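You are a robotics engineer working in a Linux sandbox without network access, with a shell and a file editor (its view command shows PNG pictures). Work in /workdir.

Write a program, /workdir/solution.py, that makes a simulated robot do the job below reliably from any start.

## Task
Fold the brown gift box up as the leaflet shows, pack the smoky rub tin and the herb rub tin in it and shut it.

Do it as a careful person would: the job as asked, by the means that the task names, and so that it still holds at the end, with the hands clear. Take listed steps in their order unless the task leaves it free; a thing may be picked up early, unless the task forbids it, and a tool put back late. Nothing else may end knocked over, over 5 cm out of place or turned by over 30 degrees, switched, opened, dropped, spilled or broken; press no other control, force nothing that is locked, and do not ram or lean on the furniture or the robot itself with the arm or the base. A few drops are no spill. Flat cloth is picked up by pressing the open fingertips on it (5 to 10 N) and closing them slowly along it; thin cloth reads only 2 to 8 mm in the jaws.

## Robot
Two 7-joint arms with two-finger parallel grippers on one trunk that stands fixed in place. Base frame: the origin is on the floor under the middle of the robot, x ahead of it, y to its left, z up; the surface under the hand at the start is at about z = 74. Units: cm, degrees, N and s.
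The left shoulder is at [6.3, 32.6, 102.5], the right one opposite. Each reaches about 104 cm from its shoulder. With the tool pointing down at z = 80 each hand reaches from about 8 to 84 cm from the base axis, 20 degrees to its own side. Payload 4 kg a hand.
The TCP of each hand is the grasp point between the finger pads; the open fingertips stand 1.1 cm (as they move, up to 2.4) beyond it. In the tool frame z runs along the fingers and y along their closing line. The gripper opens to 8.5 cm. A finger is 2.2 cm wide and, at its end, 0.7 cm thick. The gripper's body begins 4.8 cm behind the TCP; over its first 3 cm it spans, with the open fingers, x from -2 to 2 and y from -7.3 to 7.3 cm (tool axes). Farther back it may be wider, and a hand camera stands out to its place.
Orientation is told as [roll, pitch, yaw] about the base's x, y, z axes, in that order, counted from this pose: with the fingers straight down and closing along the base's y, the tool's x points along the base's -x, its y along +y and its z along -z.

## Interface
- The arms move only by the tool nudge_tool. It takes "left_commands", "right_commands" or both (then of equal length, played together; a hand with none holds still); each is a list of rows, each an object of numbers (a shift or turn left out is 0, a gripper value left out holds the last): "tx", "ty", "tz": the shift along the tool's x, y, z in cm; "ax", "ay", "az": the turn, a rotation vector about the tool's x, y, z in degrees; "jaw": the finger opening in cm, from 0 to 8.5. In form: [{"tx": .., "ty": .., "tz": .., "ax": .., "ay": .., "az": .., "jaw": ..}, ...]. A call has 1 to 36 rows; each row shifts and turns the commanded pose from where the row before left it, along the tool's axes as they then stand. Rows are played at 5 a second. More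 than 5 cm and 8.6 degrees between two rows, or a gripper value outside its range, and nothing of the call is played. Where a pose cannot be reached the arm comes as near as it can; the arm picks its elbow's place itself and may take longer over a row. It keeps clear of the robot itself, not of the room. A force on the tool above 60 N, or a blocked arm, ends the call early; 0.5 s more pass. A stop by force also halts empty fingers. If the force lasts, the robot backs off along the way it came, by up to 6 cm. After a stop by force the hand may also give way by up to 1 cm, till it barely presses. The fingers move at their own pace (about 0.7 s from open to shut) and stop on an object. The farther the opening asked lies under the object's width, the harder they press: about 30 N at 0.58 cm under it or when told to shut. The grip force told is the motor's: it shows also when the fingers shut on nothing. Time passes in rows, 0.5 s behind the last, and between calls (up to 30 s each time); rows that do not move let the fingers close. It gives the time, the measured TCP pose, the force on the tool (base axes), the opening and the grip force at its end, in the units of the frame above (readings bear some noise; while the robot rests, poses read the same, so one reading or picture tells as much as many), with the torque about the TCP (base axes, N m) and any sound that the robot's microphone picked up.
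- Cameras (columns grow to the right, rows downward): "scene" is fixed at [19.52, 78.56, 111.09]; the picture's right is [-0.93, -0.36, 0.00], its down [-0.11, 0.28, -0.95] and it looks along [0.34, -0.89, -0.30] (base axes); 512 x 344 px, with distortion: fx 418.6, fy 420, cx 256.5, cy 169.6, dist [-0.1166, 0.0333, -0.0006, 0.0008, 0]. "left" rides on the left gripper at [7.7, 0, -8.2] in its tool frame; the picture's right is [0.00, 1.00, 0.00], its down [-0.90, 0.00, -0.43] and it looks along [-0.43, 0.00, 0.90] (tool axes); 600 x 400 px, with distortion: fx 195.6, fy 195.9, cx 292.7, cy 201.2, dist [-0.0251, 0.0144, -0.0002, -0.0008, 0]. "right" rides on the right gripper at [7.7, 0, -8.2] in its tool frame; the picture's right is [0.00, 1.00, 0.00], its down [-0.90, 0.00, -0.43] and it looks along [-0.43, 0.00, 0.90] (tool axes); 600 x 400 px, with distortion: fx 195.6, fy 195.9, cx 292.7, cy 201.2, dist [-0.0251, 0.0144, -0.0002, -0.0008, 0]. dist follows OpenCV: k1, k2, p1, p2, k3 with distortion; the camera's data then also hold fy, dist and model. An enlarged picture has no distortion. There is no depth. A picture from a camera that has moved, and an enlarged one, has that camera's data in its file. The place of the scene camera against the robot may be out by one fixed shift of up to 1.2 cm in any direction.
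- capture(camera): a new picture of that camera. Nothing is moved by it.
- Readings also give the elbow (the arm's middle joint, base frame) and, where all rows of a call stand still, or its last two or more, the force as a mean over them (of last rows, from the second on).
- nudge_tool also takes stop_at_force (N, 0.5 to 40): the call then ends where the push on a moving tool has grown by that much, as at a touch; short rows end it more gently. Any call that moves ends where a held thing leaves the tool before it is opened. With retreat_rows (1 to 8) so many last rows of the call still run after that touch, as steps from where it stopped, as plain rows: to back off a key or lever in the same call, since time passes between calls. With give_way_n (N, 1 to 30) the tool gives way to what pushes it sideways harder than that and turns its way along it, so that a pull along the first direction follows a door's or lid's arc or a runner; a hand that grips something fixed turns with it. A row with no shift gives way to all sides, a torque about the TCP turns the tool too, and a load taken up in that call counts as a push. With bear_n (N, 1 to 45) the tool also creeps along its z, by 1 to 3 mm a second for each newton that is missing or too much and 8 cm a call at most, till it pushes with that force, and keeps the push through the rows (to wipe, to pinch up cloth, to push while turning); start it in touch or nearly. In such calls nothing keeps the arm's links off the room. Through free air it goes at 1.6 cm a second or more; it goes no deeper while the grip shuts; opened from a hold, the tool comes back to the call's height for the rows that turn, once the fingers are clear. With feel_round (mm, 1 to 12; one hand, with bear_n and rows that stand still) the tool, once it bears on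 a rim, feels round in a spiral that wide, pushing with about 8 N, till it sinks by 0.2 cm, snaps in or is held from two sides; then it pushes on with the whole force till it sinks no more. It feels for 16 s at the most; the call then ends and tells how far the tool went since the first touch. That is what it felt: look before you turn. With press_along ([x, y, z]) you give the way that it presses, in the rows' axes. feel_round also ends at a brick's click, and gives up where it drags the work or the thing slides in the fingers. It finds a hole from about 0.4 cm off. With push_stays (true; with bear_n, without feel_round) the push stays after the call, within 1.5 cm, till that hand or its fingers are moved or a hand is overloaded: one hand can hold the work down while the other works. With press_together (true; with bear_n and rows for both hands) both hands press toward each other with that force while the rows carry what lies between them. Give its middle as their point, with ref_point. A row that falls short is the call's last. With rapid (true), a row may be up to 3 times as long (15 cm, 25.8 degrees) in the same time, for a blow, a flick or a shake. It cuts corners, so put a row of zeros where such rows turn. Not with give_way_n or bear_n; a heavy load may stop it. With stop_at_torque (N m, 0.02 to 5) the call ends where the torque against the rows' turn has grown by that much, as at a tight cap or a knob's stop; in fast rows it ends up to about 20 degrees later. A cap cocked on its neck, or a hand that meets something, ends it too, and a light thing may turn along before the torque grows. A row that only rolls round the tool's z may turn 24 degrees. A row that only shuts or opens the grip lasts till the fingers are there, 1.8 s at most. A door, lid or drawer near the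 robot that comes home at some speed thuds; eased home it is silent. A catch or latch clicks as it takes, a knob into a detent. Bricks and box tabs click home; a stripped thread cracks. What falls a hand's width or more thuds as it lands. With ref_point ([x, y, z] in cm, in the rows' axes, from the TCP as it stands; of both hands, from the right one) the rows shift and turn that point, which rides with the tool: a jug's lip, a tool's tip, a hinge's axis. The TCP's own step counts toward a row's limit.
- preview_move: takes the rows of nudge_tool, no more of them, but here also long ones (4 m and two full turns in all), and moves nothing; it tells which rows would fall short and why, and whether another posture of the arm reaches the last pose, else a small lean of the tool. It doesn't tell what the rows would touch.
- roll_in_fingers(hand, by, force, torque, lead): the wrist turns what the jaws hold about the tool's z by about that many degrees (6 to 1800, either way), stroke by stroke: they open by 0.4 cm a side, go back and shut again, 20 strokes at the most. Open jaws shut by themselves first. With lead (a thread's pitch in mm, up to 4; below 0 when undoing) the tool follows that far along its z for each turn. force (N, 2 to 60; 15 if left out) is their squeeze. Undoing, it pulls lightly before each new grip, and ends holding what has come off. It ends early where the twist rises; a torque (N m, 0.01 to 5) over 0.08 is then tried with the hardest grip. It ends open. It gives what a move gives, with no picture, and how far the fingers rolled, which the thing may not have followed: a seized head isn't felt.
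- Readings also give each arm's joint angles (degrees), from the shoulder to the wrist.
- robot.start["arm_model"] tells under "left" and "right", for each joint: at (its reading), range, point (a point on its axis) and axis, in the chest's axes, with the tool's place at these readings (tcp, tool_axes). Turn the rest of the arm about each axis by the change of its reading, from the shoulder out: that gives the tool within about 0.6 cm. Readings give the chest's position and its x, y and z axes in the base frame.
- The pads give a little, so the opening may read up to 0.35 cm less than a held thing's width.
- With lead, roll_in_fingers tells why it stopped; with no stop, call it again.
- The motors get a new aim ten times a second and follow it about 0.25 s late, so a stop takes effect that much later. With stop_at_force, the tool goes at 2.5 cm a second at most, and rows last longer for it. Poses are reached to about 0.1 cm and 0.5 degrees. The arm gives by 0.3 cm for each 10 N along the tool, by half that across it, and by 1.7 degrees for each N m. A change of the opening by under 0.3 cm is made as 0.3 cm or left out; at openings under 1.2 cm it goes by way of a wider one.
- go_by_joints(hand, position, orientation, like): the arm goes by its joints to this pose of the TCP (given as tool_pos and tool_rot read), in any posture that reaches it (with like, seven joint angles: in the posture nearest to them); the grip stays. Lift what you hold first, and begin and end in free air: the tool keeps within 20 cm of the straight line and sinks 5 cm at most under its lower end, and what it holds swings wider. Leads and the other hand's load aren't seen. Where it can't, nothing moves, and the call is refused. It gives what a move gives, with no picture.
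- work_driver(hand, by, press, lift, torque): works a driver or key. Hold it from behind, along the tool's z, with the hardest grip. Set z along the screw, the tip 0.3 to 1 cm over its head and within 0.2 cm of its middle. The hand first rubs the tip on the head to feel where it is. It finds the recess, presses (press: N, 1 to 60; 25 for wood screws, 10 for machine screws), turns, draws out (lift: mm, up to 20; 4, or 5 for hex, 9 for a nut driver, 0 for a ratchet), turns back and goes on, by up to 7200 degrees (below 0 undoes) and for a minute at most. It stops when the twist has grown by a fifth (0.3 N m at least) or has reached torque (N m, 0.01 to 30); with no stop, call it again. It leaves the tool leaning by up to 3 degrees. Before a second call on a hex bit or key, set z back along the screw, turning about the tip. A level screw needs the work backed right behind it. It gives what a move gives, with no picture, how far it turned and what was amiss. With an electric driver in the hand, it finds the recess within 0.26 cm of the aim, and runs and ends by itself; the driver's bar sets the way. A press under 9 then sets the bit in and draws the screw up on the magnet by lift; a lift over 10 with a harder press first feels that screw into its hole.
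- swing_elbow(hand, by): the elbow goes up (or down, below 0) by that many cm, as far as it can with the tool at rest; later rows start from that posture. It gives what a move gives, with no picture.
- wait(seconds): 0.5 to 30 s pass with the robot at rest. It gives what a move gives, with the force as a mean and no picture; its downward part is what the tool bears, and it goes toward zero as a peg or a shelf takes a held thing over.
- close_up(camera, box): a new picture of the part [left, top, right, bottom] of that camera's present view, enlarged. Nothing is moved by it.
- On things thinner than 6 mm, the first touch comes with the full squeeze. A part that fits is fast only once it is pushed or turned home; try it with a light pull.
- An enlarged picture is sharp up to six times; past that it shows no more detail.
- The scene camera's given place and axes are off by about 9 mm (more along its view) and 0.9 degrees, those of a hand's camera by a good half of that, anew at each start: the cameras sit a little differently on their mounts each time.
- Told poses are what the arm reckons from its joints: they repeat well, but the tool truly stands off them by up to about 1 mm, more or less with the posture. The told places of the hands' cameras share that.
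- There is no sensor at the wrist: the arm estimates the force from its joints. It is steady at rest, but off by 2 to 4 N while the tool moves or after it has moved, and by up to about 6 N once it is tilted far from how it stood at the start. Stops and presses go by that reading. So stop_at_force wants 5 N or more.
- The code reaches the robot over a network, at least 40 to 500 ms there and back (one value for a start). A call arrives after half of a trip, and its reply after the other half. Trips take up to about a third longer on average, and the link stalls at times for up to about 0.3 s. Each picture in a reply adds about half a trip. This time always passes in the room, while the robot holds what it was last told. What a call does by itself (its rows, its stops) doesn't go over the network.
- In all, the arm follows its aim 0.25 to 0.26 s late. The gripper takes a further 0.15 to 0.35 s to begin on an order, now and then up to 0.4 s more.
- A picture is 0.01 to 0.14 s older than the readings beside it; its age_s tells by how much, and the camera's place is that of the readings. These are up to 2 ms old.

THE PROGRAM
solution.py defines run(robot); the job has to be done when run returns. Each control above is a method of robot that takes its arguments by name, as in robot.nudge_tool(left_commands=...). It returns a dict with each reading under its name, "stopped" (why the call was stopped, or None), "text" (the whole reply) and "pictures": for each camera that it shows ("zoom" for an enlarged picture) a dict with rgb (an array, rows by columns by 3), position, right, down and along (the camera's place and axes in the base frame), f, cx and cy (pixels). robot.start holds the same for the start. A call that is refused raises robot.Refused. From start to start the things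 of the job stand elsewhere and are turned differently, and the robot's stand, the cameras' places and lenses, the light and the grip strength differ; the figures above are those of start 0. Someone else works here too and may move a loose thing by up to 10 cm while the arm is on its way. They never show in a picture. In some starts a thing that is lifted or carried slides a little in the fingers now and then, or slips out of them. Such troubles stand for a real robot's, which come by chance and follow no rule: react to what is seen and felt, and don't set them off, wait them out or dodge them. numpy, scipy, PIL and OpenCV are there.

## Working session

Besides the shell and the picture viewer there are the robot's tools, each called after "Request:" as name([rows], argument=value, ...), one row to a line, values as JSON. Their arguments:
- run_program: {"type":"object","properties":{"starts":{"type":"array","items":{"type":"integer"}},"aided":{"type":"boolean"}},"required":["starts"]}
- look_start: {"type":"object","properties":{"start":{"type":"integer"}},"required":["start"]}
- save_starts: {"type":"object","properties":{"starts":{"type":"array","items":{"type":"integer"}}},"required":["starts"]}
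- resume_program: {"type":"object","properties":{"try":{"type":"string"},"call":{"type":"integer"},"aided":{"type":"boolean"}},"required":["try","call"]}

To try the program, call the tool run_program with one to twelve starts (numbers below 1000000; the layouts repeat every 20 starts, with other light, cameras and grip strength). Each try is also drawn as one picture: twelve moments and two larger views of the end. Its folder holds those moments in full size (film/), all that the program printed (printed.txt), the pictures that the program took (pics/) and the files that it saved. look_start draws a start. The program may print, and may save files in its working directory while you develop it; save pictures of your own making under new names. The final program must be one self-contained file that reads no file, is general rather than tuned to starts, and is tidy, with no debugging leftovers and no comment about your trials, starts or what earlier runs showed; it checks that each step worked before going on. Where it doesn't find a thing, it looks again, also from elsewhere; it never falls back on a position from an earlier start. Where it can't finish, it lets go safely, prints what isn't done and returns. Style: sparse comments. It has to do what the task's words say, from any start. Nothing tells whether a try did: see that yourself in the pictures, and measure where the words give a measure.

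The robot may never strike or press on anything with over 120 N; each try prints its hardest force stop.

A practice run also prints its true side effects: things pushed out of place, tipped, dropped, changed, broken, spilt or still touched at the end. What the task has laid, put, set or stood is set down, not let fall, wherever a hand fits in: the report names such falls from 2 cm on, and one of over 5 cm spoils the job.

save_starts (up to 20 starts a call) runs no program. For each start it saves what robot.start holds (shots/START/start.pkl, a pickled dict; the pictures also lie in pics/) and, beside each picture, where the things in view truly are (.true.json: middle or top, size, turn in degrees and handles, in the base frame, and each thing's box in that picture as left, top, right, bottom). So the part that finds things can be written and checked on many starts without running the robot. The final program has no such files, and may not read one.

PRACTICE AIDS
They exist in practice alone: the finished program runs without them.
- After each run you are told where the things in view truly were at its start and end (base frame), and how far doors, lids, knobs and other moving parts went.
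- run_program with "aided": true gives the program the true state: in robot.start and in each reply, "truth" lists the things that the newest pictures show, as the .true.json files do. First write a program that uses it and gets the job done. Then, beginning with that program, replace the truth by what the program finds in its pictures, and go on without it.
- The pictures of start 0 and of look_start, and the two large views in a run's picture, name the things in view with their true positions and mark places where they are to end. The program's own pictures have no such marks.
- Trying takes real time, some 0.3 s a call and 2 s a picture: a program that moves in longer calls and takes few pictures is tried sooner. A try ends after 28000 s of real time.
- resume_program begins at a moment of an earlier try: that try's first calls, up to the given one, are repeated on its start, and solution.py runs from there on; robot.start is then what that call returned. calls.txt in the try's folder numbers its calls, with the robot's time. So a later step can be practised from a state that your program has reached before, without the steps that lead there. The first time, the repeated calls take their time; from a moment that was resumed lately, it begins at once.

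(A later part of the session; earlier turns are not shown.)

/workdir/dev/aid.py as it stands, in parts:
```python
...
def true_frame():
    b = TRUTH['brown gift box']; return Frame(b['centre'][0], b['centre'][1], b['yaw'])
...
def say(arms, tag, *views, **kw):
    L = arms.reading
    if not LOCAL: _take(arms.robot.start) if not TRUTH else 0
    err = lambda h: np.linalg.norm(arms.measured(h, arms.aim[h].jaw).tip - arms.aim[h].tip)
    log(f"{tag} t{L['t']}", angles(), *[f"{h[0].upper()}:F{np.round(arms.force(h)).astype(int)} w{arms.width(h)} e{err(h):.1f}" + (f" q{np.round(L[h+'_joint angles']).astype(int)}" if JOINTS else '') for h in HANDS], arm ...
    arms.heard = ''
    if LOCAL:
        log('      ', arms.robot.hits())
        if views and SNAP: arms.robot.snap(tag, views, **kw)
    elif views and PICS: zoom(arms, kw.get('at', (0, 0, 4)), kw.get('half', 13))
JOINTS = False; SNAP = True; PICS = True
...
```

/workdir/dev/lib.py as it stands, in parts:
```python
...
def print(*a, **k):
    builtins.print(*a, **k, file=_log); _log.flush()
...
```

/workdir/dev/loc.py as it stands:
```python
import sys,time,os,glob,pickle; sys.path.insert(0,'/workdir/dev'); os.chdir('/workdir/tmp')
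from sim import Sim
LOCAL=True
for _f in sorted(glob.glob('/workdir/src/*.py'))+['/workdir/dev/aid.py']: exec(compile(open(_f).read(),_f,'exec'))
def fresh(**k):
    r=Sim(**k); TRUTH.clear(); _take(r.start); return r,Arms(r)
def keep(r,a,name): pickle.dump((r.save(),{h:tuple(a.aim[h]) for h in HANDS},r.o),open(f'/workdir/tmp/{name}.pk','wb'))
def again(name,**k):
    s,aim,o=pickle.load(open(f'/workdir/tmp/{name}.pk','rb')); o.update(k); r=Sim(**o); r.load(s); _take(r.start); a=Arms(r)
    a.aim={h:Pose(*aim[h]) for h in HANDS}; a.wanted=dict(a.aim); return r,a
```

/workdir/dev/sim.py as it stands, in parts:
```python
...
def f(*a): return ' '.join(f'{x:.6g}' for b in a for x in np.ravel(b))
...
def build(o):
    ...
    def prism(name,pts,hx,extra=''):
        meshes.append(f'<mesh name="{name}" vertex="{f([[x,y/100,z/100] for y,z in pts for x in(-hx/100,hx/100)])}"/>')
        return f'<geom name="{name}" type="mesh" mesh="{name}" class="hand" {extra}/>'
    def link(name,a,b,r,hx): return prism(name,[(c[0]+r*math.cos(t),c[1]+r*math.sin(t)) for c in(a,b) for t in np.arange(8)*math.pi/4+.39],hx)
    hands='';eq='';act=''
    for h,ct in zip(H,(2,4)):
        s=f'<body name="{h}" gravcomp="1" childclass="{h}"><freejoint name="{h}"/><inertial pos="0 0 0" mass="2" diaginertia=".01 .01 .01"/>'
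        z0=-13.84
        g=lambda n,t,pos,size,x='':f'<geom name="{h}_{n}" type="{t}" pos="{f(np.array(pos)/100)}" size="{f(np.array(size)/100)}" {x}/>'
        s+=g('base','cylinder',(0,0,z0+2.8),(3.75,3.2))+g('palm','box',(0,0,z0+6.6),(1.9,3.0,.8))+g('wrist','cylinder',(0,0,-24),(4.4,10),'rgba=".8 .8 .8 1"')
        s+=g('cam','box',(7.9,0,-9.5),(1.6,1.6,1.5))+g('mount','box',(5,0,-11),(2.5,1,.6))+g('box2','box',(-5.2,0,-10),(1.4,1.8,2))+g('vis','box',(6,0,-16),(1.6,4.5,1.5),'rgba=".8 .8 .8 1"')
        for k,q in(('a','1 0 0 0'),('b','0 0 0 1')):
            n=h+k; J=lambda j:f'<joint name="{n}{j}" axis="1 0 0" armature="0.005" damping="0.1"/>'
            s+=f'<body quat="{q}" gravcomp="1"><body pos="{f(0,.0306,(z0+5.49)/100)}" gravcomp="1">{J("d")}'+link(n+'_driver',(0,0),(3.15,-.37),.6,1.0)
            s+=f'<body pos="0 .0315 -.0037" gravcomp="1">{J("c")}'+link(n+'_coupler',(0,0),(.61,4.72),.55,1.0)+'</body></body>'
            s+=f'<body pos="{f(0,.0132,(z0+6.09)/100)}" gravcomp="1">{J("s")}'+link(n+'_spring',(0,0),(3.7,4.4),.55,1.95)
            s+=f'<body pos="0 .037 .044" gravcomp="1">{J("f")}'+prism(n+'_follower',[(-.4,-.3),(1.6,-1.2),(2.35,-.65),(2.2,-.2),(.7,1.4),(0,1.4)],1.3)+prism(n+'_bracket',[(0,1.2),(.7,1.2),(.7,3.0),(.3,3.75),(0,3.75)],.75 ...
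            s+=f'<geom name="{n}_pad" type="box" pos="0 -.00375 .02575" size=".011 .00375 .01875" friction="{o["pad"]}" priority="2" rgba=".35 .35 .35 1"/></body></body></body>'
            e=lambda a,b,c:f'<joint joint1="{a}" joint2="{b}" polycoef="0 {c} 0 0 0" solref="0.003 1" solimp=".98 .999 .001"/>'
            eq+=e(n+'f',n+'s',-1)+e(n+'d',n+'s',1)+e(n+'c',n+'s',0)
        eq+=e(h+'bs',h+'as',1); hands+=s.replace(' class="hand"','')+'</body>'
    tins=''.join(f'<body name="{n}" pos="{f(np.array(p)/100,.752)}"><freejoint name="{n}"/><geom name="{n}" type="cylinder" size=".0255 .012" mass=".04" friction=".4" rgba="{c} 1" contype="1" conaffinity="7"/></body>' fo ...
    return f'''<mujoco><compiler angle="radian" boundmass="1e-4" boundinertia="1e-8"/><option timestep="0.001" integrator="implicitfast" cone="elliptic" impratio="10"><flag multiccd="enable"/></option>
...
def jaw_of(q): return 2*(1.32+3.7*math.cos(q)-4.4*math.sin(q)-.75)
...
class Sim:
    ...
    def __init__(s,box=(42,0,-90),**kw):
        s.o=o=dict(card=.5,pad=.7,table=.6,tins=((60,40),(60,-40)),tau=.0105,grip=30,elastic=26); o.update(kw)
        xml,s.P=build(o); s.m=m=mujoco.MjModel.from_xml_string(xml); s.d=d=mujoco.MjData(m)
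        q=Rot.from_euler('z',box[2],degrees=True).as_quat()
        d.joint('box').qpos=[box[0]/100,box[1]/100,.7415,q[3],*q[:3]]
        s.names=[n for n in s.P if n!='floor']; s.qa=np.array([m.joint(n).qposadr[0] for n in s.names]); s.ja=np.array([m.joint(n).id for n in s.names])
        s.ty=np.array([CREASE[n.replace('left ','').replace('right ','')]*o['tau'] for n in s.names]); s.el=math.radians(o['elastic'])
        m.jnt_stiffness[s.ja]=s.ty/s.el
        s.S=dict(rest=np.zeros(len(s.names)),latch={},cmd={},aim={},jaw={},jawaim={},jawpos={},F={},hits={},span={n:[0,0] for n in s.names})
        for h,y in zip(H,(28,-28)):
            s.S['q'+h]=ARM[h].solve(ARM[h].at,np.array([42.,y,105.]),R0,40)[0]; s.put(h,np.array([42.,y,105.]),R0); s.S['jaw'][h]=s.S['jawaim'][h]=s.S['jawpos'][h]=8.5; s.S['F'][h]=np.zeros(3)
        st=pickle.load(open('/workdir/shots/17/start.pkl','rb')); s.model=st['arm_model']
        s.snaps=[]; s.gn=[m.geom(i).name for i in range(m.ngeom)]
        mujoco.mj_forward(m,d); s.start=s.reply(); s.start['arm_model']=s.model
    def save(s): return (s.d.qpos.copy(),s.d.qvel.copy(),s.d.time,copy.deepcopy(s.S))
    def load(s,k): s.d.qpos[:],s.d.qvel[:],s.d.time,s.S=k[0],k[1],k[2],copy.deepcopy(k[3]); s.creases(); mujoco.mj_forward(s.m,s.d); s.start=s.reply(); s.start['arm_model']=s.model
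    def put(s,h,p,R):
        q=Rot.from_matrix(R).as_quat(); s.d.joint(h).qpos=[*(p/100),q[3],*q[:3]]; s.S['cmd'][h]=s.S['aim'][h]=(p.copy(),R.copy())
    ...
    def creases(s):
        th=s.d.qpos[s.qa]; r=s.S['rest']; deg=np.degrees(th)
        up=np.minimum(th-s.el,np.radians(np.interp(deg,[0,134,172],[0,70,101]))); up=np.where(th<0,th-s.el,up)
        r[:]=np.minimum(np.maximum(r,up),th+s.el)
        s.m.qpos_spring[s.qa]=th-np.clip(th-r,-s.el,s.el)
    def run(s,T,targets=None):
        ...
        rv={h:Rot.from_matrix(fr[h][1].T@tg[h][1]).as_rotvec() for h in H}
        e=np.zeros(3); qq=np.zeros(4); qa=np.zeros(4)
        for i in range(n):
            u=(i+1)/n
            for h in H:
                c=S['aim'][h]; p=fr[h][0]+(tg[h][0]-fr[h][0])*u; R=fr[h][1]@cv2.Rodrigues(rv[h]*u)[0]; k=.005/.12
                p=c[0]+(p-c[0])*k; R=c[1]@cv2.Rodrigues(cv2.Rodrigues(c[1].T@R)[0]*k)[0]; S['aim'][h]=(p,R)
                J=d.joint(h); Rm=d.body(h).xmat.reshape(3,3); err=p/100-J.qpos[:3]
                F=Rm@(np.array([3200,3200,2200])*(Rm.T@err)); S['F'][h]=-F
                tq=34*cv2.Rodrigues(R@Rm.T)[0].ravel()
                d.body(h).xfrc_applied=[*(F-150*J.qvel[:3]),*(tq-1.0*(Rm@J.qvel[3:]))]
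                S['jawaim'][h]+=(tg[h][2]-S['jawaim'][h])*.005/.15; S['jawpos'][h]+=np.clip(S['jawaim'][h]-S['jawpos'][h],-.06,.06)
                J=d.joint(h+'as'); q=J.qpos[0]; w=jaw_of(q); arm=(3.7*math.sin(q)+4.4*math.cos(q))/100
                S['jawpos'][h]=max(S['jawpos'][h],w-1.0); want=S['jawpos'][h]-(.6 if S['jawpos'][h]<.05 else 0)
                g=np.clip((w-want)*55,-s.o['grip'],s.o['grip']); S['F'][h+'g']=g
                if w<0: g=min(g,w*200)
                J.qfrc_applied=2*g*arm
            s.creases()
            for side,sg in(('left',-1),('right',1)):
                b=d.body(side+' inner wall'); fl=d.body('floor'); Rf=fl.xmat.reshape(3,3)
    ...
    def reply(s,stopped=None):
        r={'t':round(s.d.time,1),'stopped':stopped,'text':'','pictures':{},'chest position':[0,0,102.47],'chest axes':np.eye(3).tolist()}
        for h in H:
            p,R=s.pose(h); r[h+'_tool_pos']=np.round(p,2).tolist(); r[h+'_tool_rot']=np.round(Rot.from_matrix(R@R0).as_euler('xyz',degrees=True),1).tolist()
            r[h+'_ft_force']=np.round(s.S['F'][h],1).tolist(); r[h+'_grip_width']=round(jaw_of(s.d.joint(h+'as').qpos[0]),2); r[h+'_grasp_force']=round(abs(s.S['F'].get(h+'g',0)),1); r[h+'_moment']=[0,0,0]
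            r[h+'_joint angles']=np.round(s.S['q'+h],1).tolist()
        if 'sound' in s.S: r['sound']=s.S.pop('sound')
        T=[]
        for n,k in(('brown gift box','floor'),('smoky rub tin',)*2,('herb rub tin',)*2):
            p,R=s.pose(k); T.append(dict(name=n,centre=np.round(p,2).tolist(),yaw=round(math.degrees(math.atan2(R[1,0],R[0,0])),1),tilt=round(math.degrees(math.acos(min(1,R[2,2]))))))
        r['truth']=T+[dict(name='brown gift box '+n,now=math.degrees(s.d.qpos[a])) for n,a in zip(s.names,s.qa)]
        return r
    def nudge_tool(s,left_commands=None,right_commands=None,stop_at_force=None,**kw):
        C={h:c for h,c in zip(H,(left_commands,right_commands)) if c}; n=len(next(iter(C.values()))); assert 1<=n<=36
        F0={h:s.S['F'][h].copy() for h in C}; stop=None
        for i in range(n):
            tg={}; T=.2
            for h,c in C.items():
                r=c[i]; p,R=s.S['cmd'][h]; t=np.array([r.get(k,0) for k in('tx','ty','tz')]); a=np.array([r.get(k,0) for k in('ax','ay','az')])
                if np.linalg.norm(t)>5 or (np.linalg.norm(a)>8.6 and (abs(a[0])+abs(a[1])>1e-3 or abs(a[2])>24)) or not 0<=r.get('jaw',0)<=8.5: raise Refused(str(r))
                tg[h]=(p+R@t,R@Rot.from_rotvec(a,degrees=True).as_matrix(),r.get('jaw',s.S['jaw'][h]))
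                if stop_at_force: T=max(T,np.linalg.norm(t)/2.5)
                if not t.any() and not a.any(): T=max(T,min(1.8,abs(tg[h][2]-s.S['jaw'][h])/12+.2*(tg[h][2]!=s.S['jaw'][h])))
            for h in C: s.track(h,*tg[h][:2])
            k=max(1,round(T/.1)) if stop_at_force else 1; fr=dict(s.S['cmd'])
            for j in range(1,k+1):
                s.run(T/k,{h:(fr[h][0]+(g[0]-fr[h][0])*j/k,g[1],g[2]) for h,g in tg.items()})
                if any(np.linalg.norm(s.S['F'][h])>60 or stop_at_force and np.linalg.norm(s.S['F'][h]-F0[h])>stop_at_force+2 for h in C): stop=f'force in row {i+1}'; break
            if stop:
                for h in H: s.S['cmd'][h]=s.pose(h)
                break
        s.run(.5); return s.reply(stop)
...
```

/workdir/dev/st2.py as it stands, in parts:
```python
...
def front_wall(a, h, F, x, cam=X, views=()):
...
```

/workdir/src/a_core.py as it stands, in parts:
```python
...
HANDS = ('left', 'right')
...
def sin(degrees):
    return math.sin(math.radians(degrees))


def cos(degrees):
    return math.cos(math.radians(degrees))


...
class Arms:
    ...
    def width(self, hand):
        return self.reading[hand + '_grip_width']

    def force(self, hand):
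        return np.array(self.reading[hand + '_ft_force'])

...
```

View /workdir/tmp/a.png

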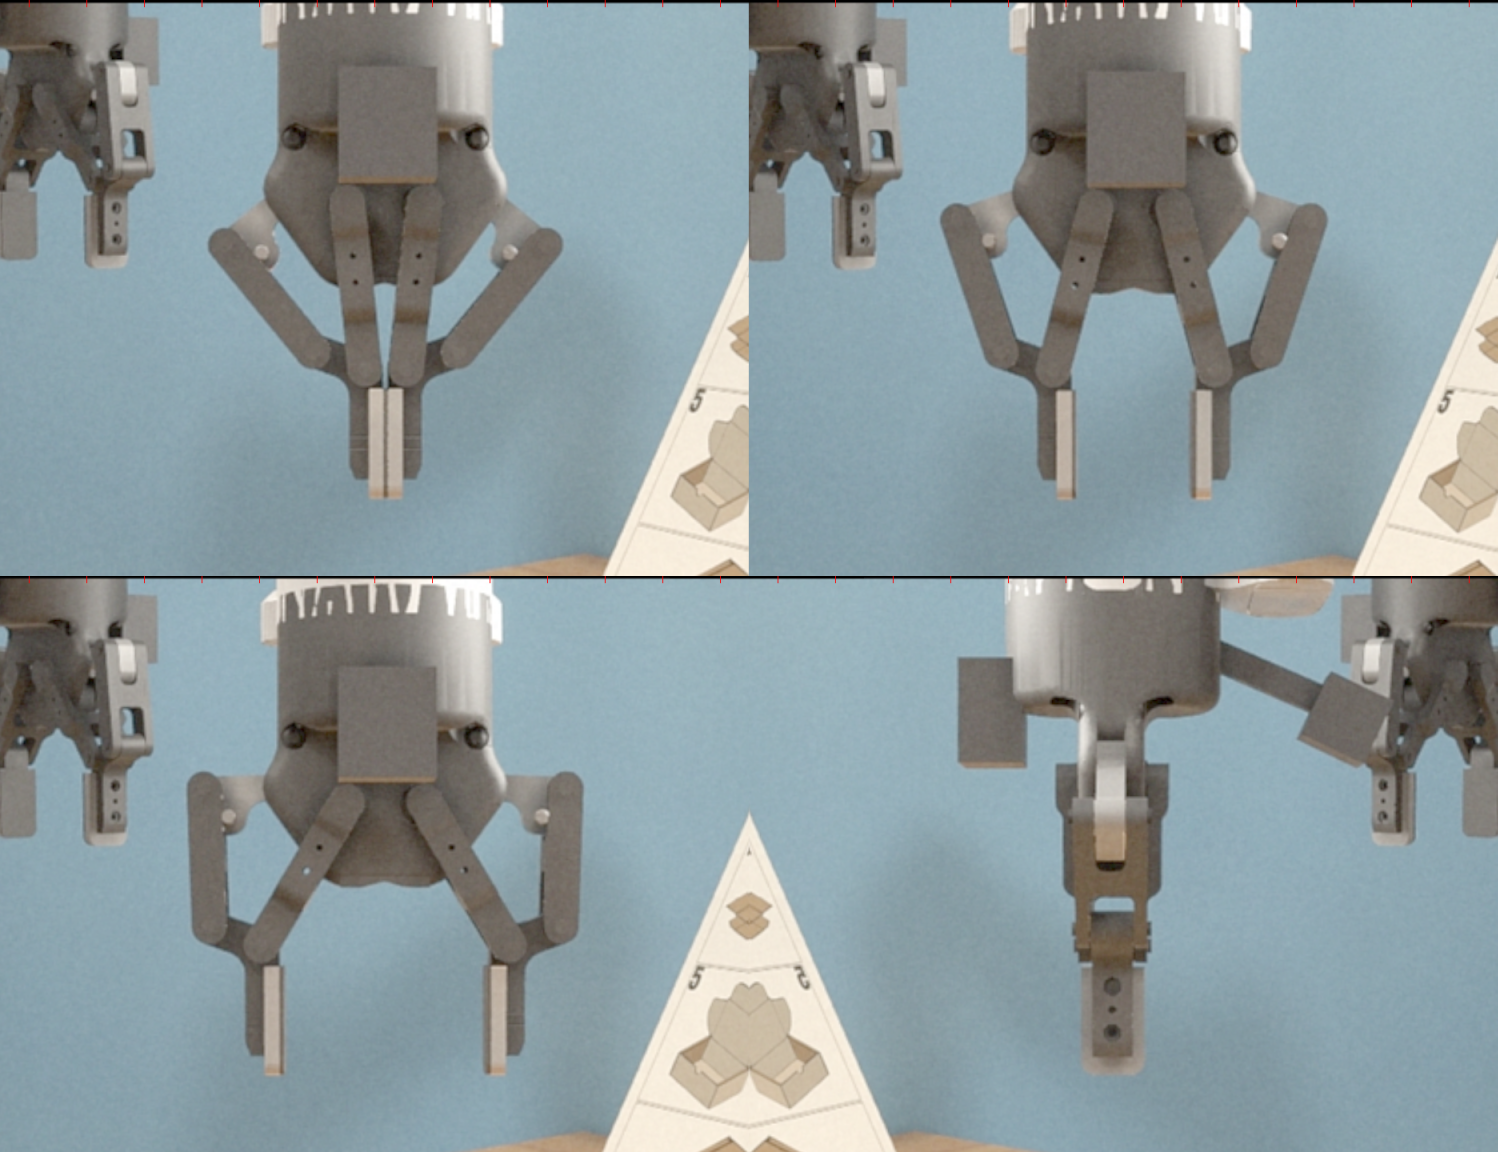

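```bash
cd /workdir; cp dev/sim.py dev/sim_old.py; python3 - <<'EOF'
s=open('dev/sim.py').read()
i=s.index("        for k,q in(('a','1 0 0 0')"); j=s.index("    tins=''.join")
s=s[:i]+'''        soft=f'solimp="0.95 0.99 0.001" solref="{o["flex"]} 1"'; lim=soft.replace('solimp','solimplimit').replace('solref','solreflimit')
        I=lambda m,p:f'<inertial mass="{m}" pos="{f(np.array(p)/100)}" diaginertia="3e-6 3e-6 1e-6"/>'
        for k,q in(('a','1 0 0 0'),('b','0 0 0 1')):
            n=h+k; J=lambda j,x:f'<joint name="{n}{j}" axis="1 0 0" {x}/>'
            s+=f'<body quat="{q}" gravcomp="1"><body pos="{f(0,.0306,(z0+5.49)/100)}" gravcomp="1">'+J('d',f'range="0 .83" armature=".005" damping=".1" {lim}')+I(.009,(0,1.8,.1))+link(n+'_driver',(0,0),(3.15,-.37),.6,.5)
            s+=f'<body name="{n}c" pos="0 .0315 -.0037" gravcomp="1">'+J('c',f'range="-1.57 0" armature=".001" {lim}')+I(.014,(0,.3,2.3))+link(n+'_coupler',(0,0),(.61,4.72),.6,1.3)+'</body></body>'
            s+=f'<body pos="{f(0,.0132,(z0+6.09)/100)}" gravcomp="1">'+J('s','range="-.2967 .83" armature=".001" stiffness=".05" springref="2.62" damping=".00125"')+I(.022,(0,1.8,2.1))+link(n+'_spring',(0,0),(3.7,4.4),.6,1.9)
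            s+=f'<body name="{n}f" pos="0 .037 .044" gravcomp="1">'+J('f',f'range="-.8727 .8727" armature=".001" {lim}')+I(.016,(0,.6,1))+prism(n+'_follower',[(-.5,-.3),(1.6,-1.2),(2.3,-.75),(2.2,-.2),(.55,3.4),(.3,3.75),(0,3.75)],.7)
            s+=f'<geom name="{n}_pad" type="box" pos="0 -.0035 .0351" size=".011 .004 .009375" friction="{o["pad"]}" priority="2" rgba=".35 .35 .35 1"/><geom name="{n}_pad2" type="box" pos="0 -.0035 .01635" size=".011 .004 .009375" friction="{o["pad"]-.1}" priority="2" rgba=".35 .35 .35 1"/><site name="{n}" pos="0 -.0075 .0257"/></body></body></body>'
            eq+=f'<connect body1="{n}f" body2="{n}c" anchor="0 .018 -.0065" {soft}/>'
        eq+=f'<joint joint1="{h}ad" joint2="{h}bd" {soft}/>'; hands+=s.replace(' class="hand"','')+'</body>'
'''+s[j:]
s=s.replace("o=dict(card=.5,","o=dict(flex=.005,card=.5,")
i=s.index("                S['jawaim'][h]+="); j=s.index("            s.creases()\n            for side")
s=s[:i]+'''                Q=S.setdefault('jq'+h,[]); Q.append(tg[h][2]); want=Q.pop(0) if len(Q)>50 else Q[0]
                S['jawaim'][h]+=(want-S['jawaim'][h])*.005/.08; S['jawpos'][h]+=np.clip(S['jawaim'][h]-S['jawpos'][h],-.06,.06)
                A,B=d.joint(h+'ad'),d.joint(h+'bd'); q=(A.qpos[0]+B.qpos[0])/2; w=jaw_of(q); arm=(3.7*math.sin(q)+4.4*math.cos(q))/100
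                S['jawpos'][h]=max(S['jawpos'][h],w-1.0); want=S['jawpos'][h]-(.6 if S['jawpos'][h]<.05 else 0)
                g=np.clip((w-want)*90,-s.o['grip'],s.o['grip']); S['F'][h+'g']=g
                if w<-.2: g=min(g,(w+.3)*200)
                A.qfrc_applied=B.qfrc_applied=g*arm
'''+s[j:]
s=s.replace("round(jaw_of(s.d.joint(h+'as').qpos[0]),2)","round(float(np.linalg.norm(s.d.site(h+'a').xpos-s.d.site(h+'b').xpos))*100,2)")
s=s.replace("np.array([3200,3200,2200])","np.array([4500,4500,3300])").replace("abs(tg[h][2]-s.S['jaw'][h])/12+.2*","abs(tg[h][2]-s.S['jaw'][h])/12+.45*")
open('dev/sim.py','w').write(s)
s=open('dev/aid.py').read()
s=s.replace("""f" box{b['centre']} {b['yaw']} t{b['tilt']}\"""","""f" box({b['centre'][0]:.1f},{b['centre'][1]:.1f},{b['centre'][2] - 74.15:.1f}) {b['yaw']:.0f} t{b['tilt']}\"""")
s=s.replace("""f"{h[0].upper()}:F{np.round(arms.force(h)).astype(int)} w{arms.width(h)} e{err(h):.1f}" + (f" q{np.round(L[h+'_joint angles']).astype(int)}" if JOINTS else '') for h in HANDS]""",
"""f"{h[0].upper()}:F{','.join(str(round(v)) for v in arms.force(h))} w{arms.width(h)} g{L[h + '_grasp_force']:.0f} e{err(h):.1f}" + (f" q{np.round(L[h+'_joint angles']).astype(int)}" if JOINTS else '') for h in HANDS if arms.aim[h].tip[2] < 92 or err(h) > .5]""")
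open('dev/aid.py','w').write(s)
EOF
cat > tmp/t1.py <<'EOF'
exec(open('/workdir/dev/loc.py').read()); exec(open('/workdir/dev/st2.py').read())
for flex in (.005,.01):
  for VAR in ((1.0,(1.1,1.3,1.5,1.6)),(1.3,(1.0,1.3,1.5,1.6))):
    t0=time.time(); r,a=fresh(box=(43,-2,179),flex=flex); F=true_frame(); print('==',flex,VAR)
    try: front_wall(a,'left',F,-2.5)
    except Failed as e: print(e)
    print(time.time()-t0)
EOF
python3 tmp/t1.py | grep -v "^   " | cut -c1-150; nproc
```

```text
== 0.005 (1.0, (1.1, 1.3, 1.5, 1.6))
sq t6.3  box(43.0,-2.4,0.0) 179 t0 L:F0,1,4 w5.72 g1 e0.1 
roll9 g2.4 t7.4  box(43.0,-2.4,0.0) 179 t0 L:F0,0,4 w5.5 g2 e0.1 
roll21 g2.6 t8.5  box(43.0,-2.4,0.0) 179 t0 L:F0,1,2 w5.56 g3 e0.1 
roll33 g3.0 t9.6  box(43.0,-2.4,0.0) 179 t0 L:F0,2,2 w5.58 g3 e0.1 
roll48 g7.0 t11.3  box(43.0,-2.4,0.0) 179 t0 L:F0,0,32 w5.15 g7 e0.8 
off t14.5  box(43.0,-2.8,0.0) 179 t0 L:F0,0,0 w6.94 g3 e0.0 
sq t19.6  box(42.9,-3.2,0.0) 179 t0 L:F0,0,4 w5.72 g1 e0.1 
roll9 g2.4 t20.7  box(42.9,-3.2,0.0) 179 t0 L:F0,0,4 w5.5 g2 e0.1 
roll21 g2.6 t21.8  box(42.9,-3.2,0.0) 179 t0 L:F0,1,2 w5.56 g3 e0.1 
roll33 g3.0 t22.9  box(42.9,-3.2,0.0) 179 t0 L:F0,2,2 w5.58 g3 e0.1 
roll48 g7.0 t24.6  box(42.9,-3.2,0.0) 179 t0 L:F0,0,32 w5.15 g7 e0.8 
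off t27.8  box(42.9,-3.6,0.0) 179 t0 L:F0,0,0 w6.94 g3 e0.0 
sq t32.9  box(42.9,-4.0,0.0) 178 t0 L:F0,1,4 w5.72 g1 e0.1 
roll9 g2.4 t34.0  box(42.9,-4.0,0.0) 178 t0 L:F0,0,4 w5.5 g2 e0.1 
roll21 g2.6 t35.1  box(42.9,-4.0,0.0) 178 t0 L:F0,1,2 w5.56 g3 e0.1 
roll33 g3.0 t36.2  box(42.9,-4.0,0.0) 178 t0 L:F0,2,2 w5.58 g3 e0.1 
roll48 g7.0 t37.9  box(42.9,-4.0,0.0) 178 t0 L:F0,0,32 w5.15 g7 e0.8 
off t41.1  box(42.9,-4.4,0.0) 178 t0 L:F0,0,0 w6.94 g3 e0.0 
front wall
7.624432325363159
== 0.005 (1.3, (1.0, 1.3, 1.5, 1.6))
sq t6.5  box(43.0,-2.3,0.0) 179 t0 L:F0,0,4 w5.41 g0 e0.1 
roll9 g2.4 t7.6  box(43.0,-2.3,0.0) 179 t0 L:F0,0,4 w5.25 g2 e0.1 
roll21 g2.6 t8.7  box(43.0,-2.3,0.0) 179 t0 L:F0,1,2 w5.3 g3 e0.1 
roll33 g3.0 t9.8  box(43.0,-2.3,0.0) 179 t0 L:F0,2,3 w5.32 g3 e0.1 
roll48 g7.3 t11.5  box(43.0,-2.3,0.0) 179 t0 L:F0,0,33 w4.84 g7 e0.8 
off t14.7  box(43.0,-2.7,0.0) 179 t0 L:F0,0,0 w6.64 g2 e0.0 
sq t20.0  box(42.9,-3.0,0.0) 179 t0 L:F0,0,4 w5.41 g0 e0.1 
roll9 g2.4 t21.1  box(42.9,-3.0,0.0) 179 t0 L:F0,0,4 w5.25 g2 e0.1 
roll21 g2.6 t22.2  box(42.9,-3.0,0.0) 179 t0 L:F0,1,2 w5.3 g3 e0.1 
roll33 g3.0 t23.3  box(42.9,-3.0,0.0) 179 t0 L:F0,2,3 w5.32 g3 e0.1 
roll48 g7.3 t25.0  box(42.9,-3.0,0.0) 179 t0 L:F0,0,33 w4.84 g7 e0.8 
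off t28.2  box(42.9,-3.5,0.0) 178 t0 L:F0,0,0 w6.64 g2 e0.0 
sq t33.5  box(42.9,-3.7,0.0) 178 t0 L:F0,0,4 w5.41 g0 e0.1 
roll9 g2.4 t34.6  box(42.9,-3.7,0.0) 178 t0 L:F0,0,4 w5.25 g2 e0.1 
roll21 g2.6 t35.7  box(42.9,-3.7,0.0) 178 t0 L:F0,1,2 w5.3 g3 e0.1 
roll33 g3.0 t36.8  box(42.9,-3.7,0.0) 178 t0 L:F0,2,3 w5.32 g3 e0.1 
roll48 g7.3 t38.5  box(42.9,-3.7,0.0) 178 t0 L:F0,0,33 w4.84 g7 e0.8 
off t41.7  box(42.9,-4.1,0.0) 178 t0 L:F0,0,0 w6.64 g2 e0.0 
front wall
7.70377779006958
== 0.01 (1.0, (1.1, 1.3, 1.5, 1.6))
sq t6.3  box(43.0,-2.3,0.0) 179 t0 L:F0,0,4 w5.71 g0 e0.1 
roll9 g2.4 t7.4  box(43.0,-2.3,0.0) 179 t0 L:F0,0,4 w5.48 g2 e0.1 
roll21 g2.6 t8.5  box(43.0,-2.3,0.0) 179 t0 L:F0,1,2 w5.54 g3 e0.1 
roll33 g3.0 t9.6  box(43.0,-2.3,0.0) 179 t0 L:F0,2,2 w5.56 g3 e0.1 
roll48 g7.4 t11.3  box(43.0,-2.3,0.0) 179 t0 L:F0,1,31 w5.1 g7 e0.8 
off t14.5  box(43.0,-2.7,0.0) 179 t0 L:F0,0,0 w6.94 g2 e0.0 
sq t19.6  box(42.9,-3.0,0.0) 179 t0 L:F0,0,4 w5.71 g0 e0.1 
roll9 g2.4 t20.7  box(42.9,-3.0,0.0) 179 t0 L:F0,0,4 w5.48 g2 e0.1 
roll21 g2.6 t21.8  box(42.9,-3.0,0.0) 179 t0 L:F0,1,2 w5.54 g3 e0.1 
roll33 g3.0 t22.9  box(42.9,-3.0,0.0) 179 t0 L:F0,2,2 w5.56 g3 e0.1 
roll48 g7.4 t24.6  box(42.9,-3.0,0.0) 179 t0 L:F0,1,31 w5.1 g7 e0.8 
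off t27.8  box(42.9,-3.4,0.0) 179 t0 L:F0,0,0 w6.94 g2 e0.0 
sq t32.9  box(42.9,-3.7,0.0) 178 t0 L:F0,0,4 w5.71 g0 e0.1 
roll9 g2.4 t34.0  box(42.9,-3.7,0.0) 178 t0 L:F0,0,4 w5.48 g2 e0.1 
roll21 g2.6 t35.1  box(42.9,-3.7,0.0) 178 t0 L:F0,1,2 w5.54 g3 e0.1 
roll33 g3.0 t36.2  box(42.9,-3.7,0.0) 178 t0 L:F0,2,2 w5.56 g3 e0.1 
roll48 g7.4 t37.9  box(42.9,-3.7,0.0) 178 t0 L:F0,1,31 w5.1 g7 e0.8 
off t41.1  box(42.9,-4.1,0.0) 178 t0 L:F0,0,0 w6.94 g2 e0.0 
front wall
7.744279861450195
== 0.01 (1.3, (1.0, 1.3, 1.5, 1.6))
sq t6.5  box(43.0,-2.2,0.0) 179 t0 L:F0,0,5 w5.41 g0 e0.1 
roll9 g2.4 t7.6  box(43.0,-2.2,0.0) 179 t0 L:F0,0,4 w5.23 g2 e0.1 
roll21 g2.6 t8.7  box(43.0,-2.2,0.0) 179 t0 L:F0,1,2 w5.28 g3 e0.1 
roll33 g3.1 t9.8  box(43.0,-2.2,0.0) 179 t0 L:F0,2,3 w5.3 g3 e0.1 
roll48 g7.6 t11.5  box(43.0,-2.2,0.0) 179 t0 L:F0,0,32 w4.79 g8 e0.8 
off t14.7  box(43.0,-2.6,0.0) 179 t0 L:F0,0,0 w6.63 g2 e0.0 
sq t20.0  box(42.9,-2.8,0.0) 179 t0 L:F0,0,5 w5.41 g0 e0.1 
roll9 g2.4 t21.1  box(42.9,-2.8,0.0) 179 t0 L:F0,0,4 w5.23 g2 e0.1 
roll21 g2.6 t22.2  box(42.9,-2.8,0.0) 179 t0 L:F0,1,2 w5.28 g3 e0.1 
roll33 g3.1 t23.3  box(42.9,-2.8,0.0) 179 t0 L:F0,2,3 w5.3 g3 e0.1 
roll48 g7.6 t25.0  box(42.9,-2.8,0.0) 179 t0 L:F0,0,32 w4.79 g8 e0.8 
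off t28.2  box(42.9,-3.2,0.0) 179 t0 L:F0,0,0 w6.63 g2 e0.0 
sq t33.5  box(42.9,-3.4,0.0) 179 t0 L:F0,0,5 w5.41 g0 e0.1 
roll9 g2.4 t34.6  box(42.9,-3.4,0.0) 179 t0 L:F0,0,4 w5.23 g2 e0.1 
roll21 g2.6 t35.7  box(42.9,-3.4,0.0) 179 t0 L:F0,1,2 w5.28 g3 e0.1 
roll33 g3.1 t36.8  box(42.9,-3.4,0.0) 179 t0 L:F0,2,3 w5.3 g3 e0.1 
roll48 g7.6 t38.5  box(42.9,-3.4,0.0) 179 t0 L:F0,0,32 w4.79 g8 e0.8 
off t41.7  box(42.9,-3.8,0.0) 178 t0 L:F0,0,0 w6.63 g2 e0.0 
front wall
7.239264726638794
2
```

```bash
cd /workdir; python3 - <<'EOF'
s=open('dev/sim.py').read()
s=s.replace("""f'range="-1.57 0" armature=".001" {lim}')""","""f'range="-.001 0" armature=".001" {lim}')""")
open('dev/sim.py','w').write(s)
EOF
cat > tmp/t1.py <<'EOF'
exec(open('/workdir/dev/loc.py').read()); exec(open('/workdir/dev/st2.py').read())
for flex in (.005,.008):
  for VAR in ((1.0,(1.1,1.3,1.5,1.6)),(1.3,(1.0,1.3,1.5,1.6))):
    t0=time.time(); r,a=fresh(box=(43,-2,179),flex=flex); F=true_frame(); print('==',flex,VAR)
    try: front_wall(a,'left',F,-2.5)
    except Failed as e: print(e)
    print(time.time()-t0)
EOF
python3 tmp/t1.py | grep -v "^   " | cut -c1-150 | awk '/==/{n=0} n++<10'
```

```text
== 0.005 (1.0, (1.1, 1.3, 1.5, 1.6))
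sq t6.3  box(43.0,-2.0,0.0) 179 t0 L:F0,22,34 w5.73 g30 e1.2 
roll9 g30.0 t7.4 FW=11 box(43.0,-2.2,0.0) 179 t0 L:F0,23,42 w5.51 g30 e1.3 
roll21 g23.9 t8.5 FW=24 box(43.0,-2.3,0.0) 179 t0 L:F1,24,52 w5.26 g24 e1.5 
  STOP force in row 3
the arm was stopped: force in row 3
1.5334949493408203
== 0.005 (1.3, (1.0, 1.3, 1.5, 1.6))
sq t6.5  box(43.0,-2.7,0.0) 179 t0 L:F0,16,34 w4.98 g25 e1.1 
roll9 g18.5 t7.6 FW=10 box(43.0,-2.8,0.0) 179 t0 L:F1,18,43 w4.88 g18 e1.3 
roll21 g12.3 t8.7 FW=22 box(42.9,-2.9,0.0) 179 t0 L:F1,18,51 w4.8 g12 e1.5 
roll33 g6.7 t9.8 FW=33 box(42.9,-2.9,0.0) 179 t0 L:F1,16,56 w4.72 g7 e1.5 
roll48 g19.8 t11.5 FW=8 box(42.9,-3.0,0.0) 179 t0 L:F0,4,56 w4.35 g20 e1.4 
off t14.7 FW=8 box(42.9,-2.9,0.0) 179 t0 L:F0,0,0 w6.64 g2 e0.0 
sq t20.0 FW=9 box(42.9,-3.3,0.0) 179 t0 L:F0,20,34 w5.14 g30 e1.1 
roll9 g26.7 t21.1 FW=21 box(42.9,-3.5,0.0) 178 t0 L:F1,20,44 w4.99 g27 e1.3 
roll21 g18.2 t22.2 FW=35 box(42.9,-3.5,0.0) 178 t0 L:F1,19,52 w4.87 g18 e1.5 
== 0.008 (1.0, (1.1, 1.3, 1.5, 1.6))
sq t6.3  box(43.0,-2.0,0.0) 179 t0 L:F0,23,35 w5.69 g30 e1.2 
roll9 g30.0 t7.4 FW=11 box(43.0,-2.2,0.0) 179 t0 L:F0,23,43 w5.46 g30 e1.3 
roll21 g21.6 t8.5 FW=24 box(43.0,-2.3,0.0) 179 t0 L:F1,23,52 w5.26 g22 e1.5 
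roll33 g11.9 t9.6 FW=37 box(43.0,-2.4,0.0) 179 t0 L:F1,20,56 w5.1 g12 e1.5 
  STOP force in row 2
the arm was stopped: force in row 2
1.6010611057281494
== 0.008 (1.3, (1.0, 1.3, 1.5, 1.6))
sq t6.5  box(43.0,-2.6,0.0) 179 t0 L:F0,17,34 w5.06 g26 e1.1 
roll9 g19.8 t7.6 FW=10 box(43.0,-2.8,0.0) 179 t0 L:F1,18,43 w4.95 g20 e1.3 
roll21 g14.3 t8.7 FW=22 box(43.0,-2.8,0.0) 179 t0 L:F1,18,51 w4.84 g14 e1.5 
roll33 g8.0 t9.8 FW=34 box(42.9,-2.9,0.0) 179 t0 L:F1,16,55 w4.74 g8 e1.5 
roll48 g20.0 t11.5 FW=13 box(42.9,-2.9,0.0) 179 t0 L:F0,5,55 w4.31 g20 e1.4 
off t14.7 FW=13 box(42.9,-2.9,0.0) 179 t0 L:F0,0,0 w6.63 g2 e0.0 
sq t20.0 FW=14 box(42.9,-3.2,0.0) 179 t0 L:F0,20,34 w5.07 g28 e1.1 
roll9 g21.6 t21.1 FW=27 box(42.9,-3.3,0.0) 178 t0 L:F1,18,44 w4.96 g22 e1.3 
roll21 g11.9 t22.2 FW=43 box(42.9,-3.4,0.0) 178 t0 L:F0,15,51 w4.79 g12 e1.4 
```

```bash
cd /workdir; python3 - <<'EOF'
s=open('dev/sim.py').read()
s=s.replace("""f'range="-.001 0" armature=".001" {lim}')""","""f'range="-1.57 0" armature=".001" stiffness="{o["curl"]/2}" springref="2" damping=".01" {lim}')""")
s=s.replace("o=dict(flex=.005,","o=dict(flex=.01,curl=.3,").replace("np.array([4500,4500,3300])","np.array([3000,3000,2300])")
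open('dev/sim.py','w').write(s)
EOF
cat > tmp/t1.py <<'EOF'
exec(open('/workdir/dev/loc.py').read()); exec(open('/workdir/dev/st2.py').read())
for flex,curl in ((.01,.15),(.01,.3),(.02,.3),(.02,.6)):
  for VAR in ((1.0,(1.1,1.3,1.5,1.6)),):
    t0=time.time(); r,a=fresh(box=(43,-2,179),flex=flex,curl=curl); F=true_frame(); print('==',flex,curl,VAR)
    try: front_wall(a,'left',F,-2.5)
    except Failed as e: print(e)
    print(time.time()-t0)
EOF
python3 tmp/t1.py | grep -v "^   " | cut -c1-150 | awk '/==/{n=0} n++<9'
```

```text
== 0.01 0.15 (1.0, (1.1, 1.3, 1.5, 1.6))
sq t6.3  box(43.0,-2.3,0.0) 179 t0 L:F0,14,26 w5.28 g19 e1.3 
roll9 g1.9 t7.4  box(43.0,-3.0,0.0) 179 t0 L:F0,4,5 w5.48 g2 e0.2 
roll21 g0.1 t8.5 FW=8 box(43.0,-3.3,0.0) 179 t0 L:F0,2,3 w5.56 g0 e0.1 
roll33 g3.6 t9.6  box(43.0,-3.4,0.0) 179 t0 L:F0,3,6 w5.45 g4 e0.2 
roll48 g7.3 t11.3  box(43.0,-3.4,0.0) 179 t0 L:F0,2,23 w5.06 g7 e0.8 
off t14.5  box(43.0,-3.2,0.0) 179 t0 L:F0,0,0 w6.94 g2 e0.0 
sq t19.6  box(43.0,-3.6,0.0) 179 t0 L:F0,13,26 w5.28 g19 e1.2 
roll9 g2.9 t20.7  box(43.0,-4.2,0.0) 179 t0 L:F0,4,5 w5.5 g3 e0.2 
== 0.01 0.3 (1.0, (1.1, 1.3, 1.5, 1.6))
sq t6.3  box(43.0,-2.3,0.0) 179 t0 L:F0,14,26 w5.29 g19 e1.3 
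roll9 g14.9 t7.4 FW=11 box(43.0,-2.4,0.0) 179 t0 L:F0,14,30 w5.22 g15 e1.3 
roll21 g3.2 t8.5 FW=9 box(43.0,-3.1,0.0) 179 t0 L:F0,4,6 w5.54 g3 e0.3 
roll33 g3.0 t9.6  box(43.0,-3.4,0.0) 179 t0 L:F0,3,8 w5.39 g3 e0.3 
roll48 g7.4 t11.3  box(43.0,-3.4,0.0) 179 t0 L:F0,2,24 w5.05 g7 e0.9 
off t14.5  box(43.0,-3.1,0.0) 179 t0 L:F0,0,0 w6.94 g2 e0.0 
sq t19.6  box(43.0,-3.4,0.0) 179 t0 L:F0,13,26 w5.28 g19 e1.2 
roll9 g15.1 t20.7 FW=11 box(43.0,-3.5,0.0) 179 t0 L:F0,14,30 w5.22 g15 e1.3 
== 0.02 0.3 (1.0, (1.1, 1.3, 1.5, 1.6))
sq t6.3  box(43.0,-2.1,0.0) 179 t0 L:F0,17,26 w5.43 g21 e1.3 
roll9 g15.6 t7.4 FW=11 box(43.0,-2.2,0.0) 179 t0 L:F0,16,31 w5.32 g16 e1.4 
roll21 g3.5 t8.5 FW=9 box(43.0,-3.1,0.0) 179 t0 L:F0,4,6 w5.55 g4 e0.3 
roll33 g3.4 t9.6  box(43.0,-3.2,0.0) 179 t0 L:F0,3,8 w5.31 g3 e0.3 
roll48 g8.0 t11.3  box(43.0,-3.2,0.0) 179 t0 L:F0,3,23 w4.98 g8 e0.9 
off t14.5  box(43.0,-3.0,0.0) 179 t0 L:F0,0,0 w6.92 g2 e0.0 
sq t19.6  box(43.0,-3.0,0.0) 179 t0 L:F0,17,26 w5.43 g21 e1.3 
roll9 g15.6 t20.7 FW=11 box(43.0,-3.2,0.0) 179 t0 L:F0,16,31 w5.32 g16 e1.4 
== 0.02 0.6 (1.0, (1.1, 1.3, 1.5, 1.6))
sq t6.3  box(43.0,-2.1,0.0) 179 t0 L:F0,17,26 w5.43 g21 e1.3 
roll9 g15.6 t7.4 FW=11 box(43.0,-2.2,0.0) 179 t0 L:F0,16,31 w5.32 g16 e1.4 
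roll21 g13.7 t8.5 FW=24 box(43.0,-2.2,0.0) 179 t0 L:F0,15,36 w5.21 g14 e1.5 
roll33 g7.8 t9.6 FW=36 box(43.0,-2.3,0.0) 179 t0 L:F0,13,38 w5.06 g8 e1.5 
roll48 g13.4 t11.3 FW=24 box(43.0,-2.4,0.0) 179 t0 L:F0,10,27 w4.8 g13 e1.0 
off t14.5 FW=24 box(43.0,-2.4,0.0) 179 t0 L:F0,0,0 w6.92 g2 e0.0 
clamp t19.8 FW=37 box(43.0,-4.8,0.0) 179 t0 L:F-1,0,6 w0.38 g30 e0.3 
over t28.6 FW=24 box(42.9,-7.6,0.0) 178 t0 L:F0,0,0 w0.26 g30 e0.0 
```

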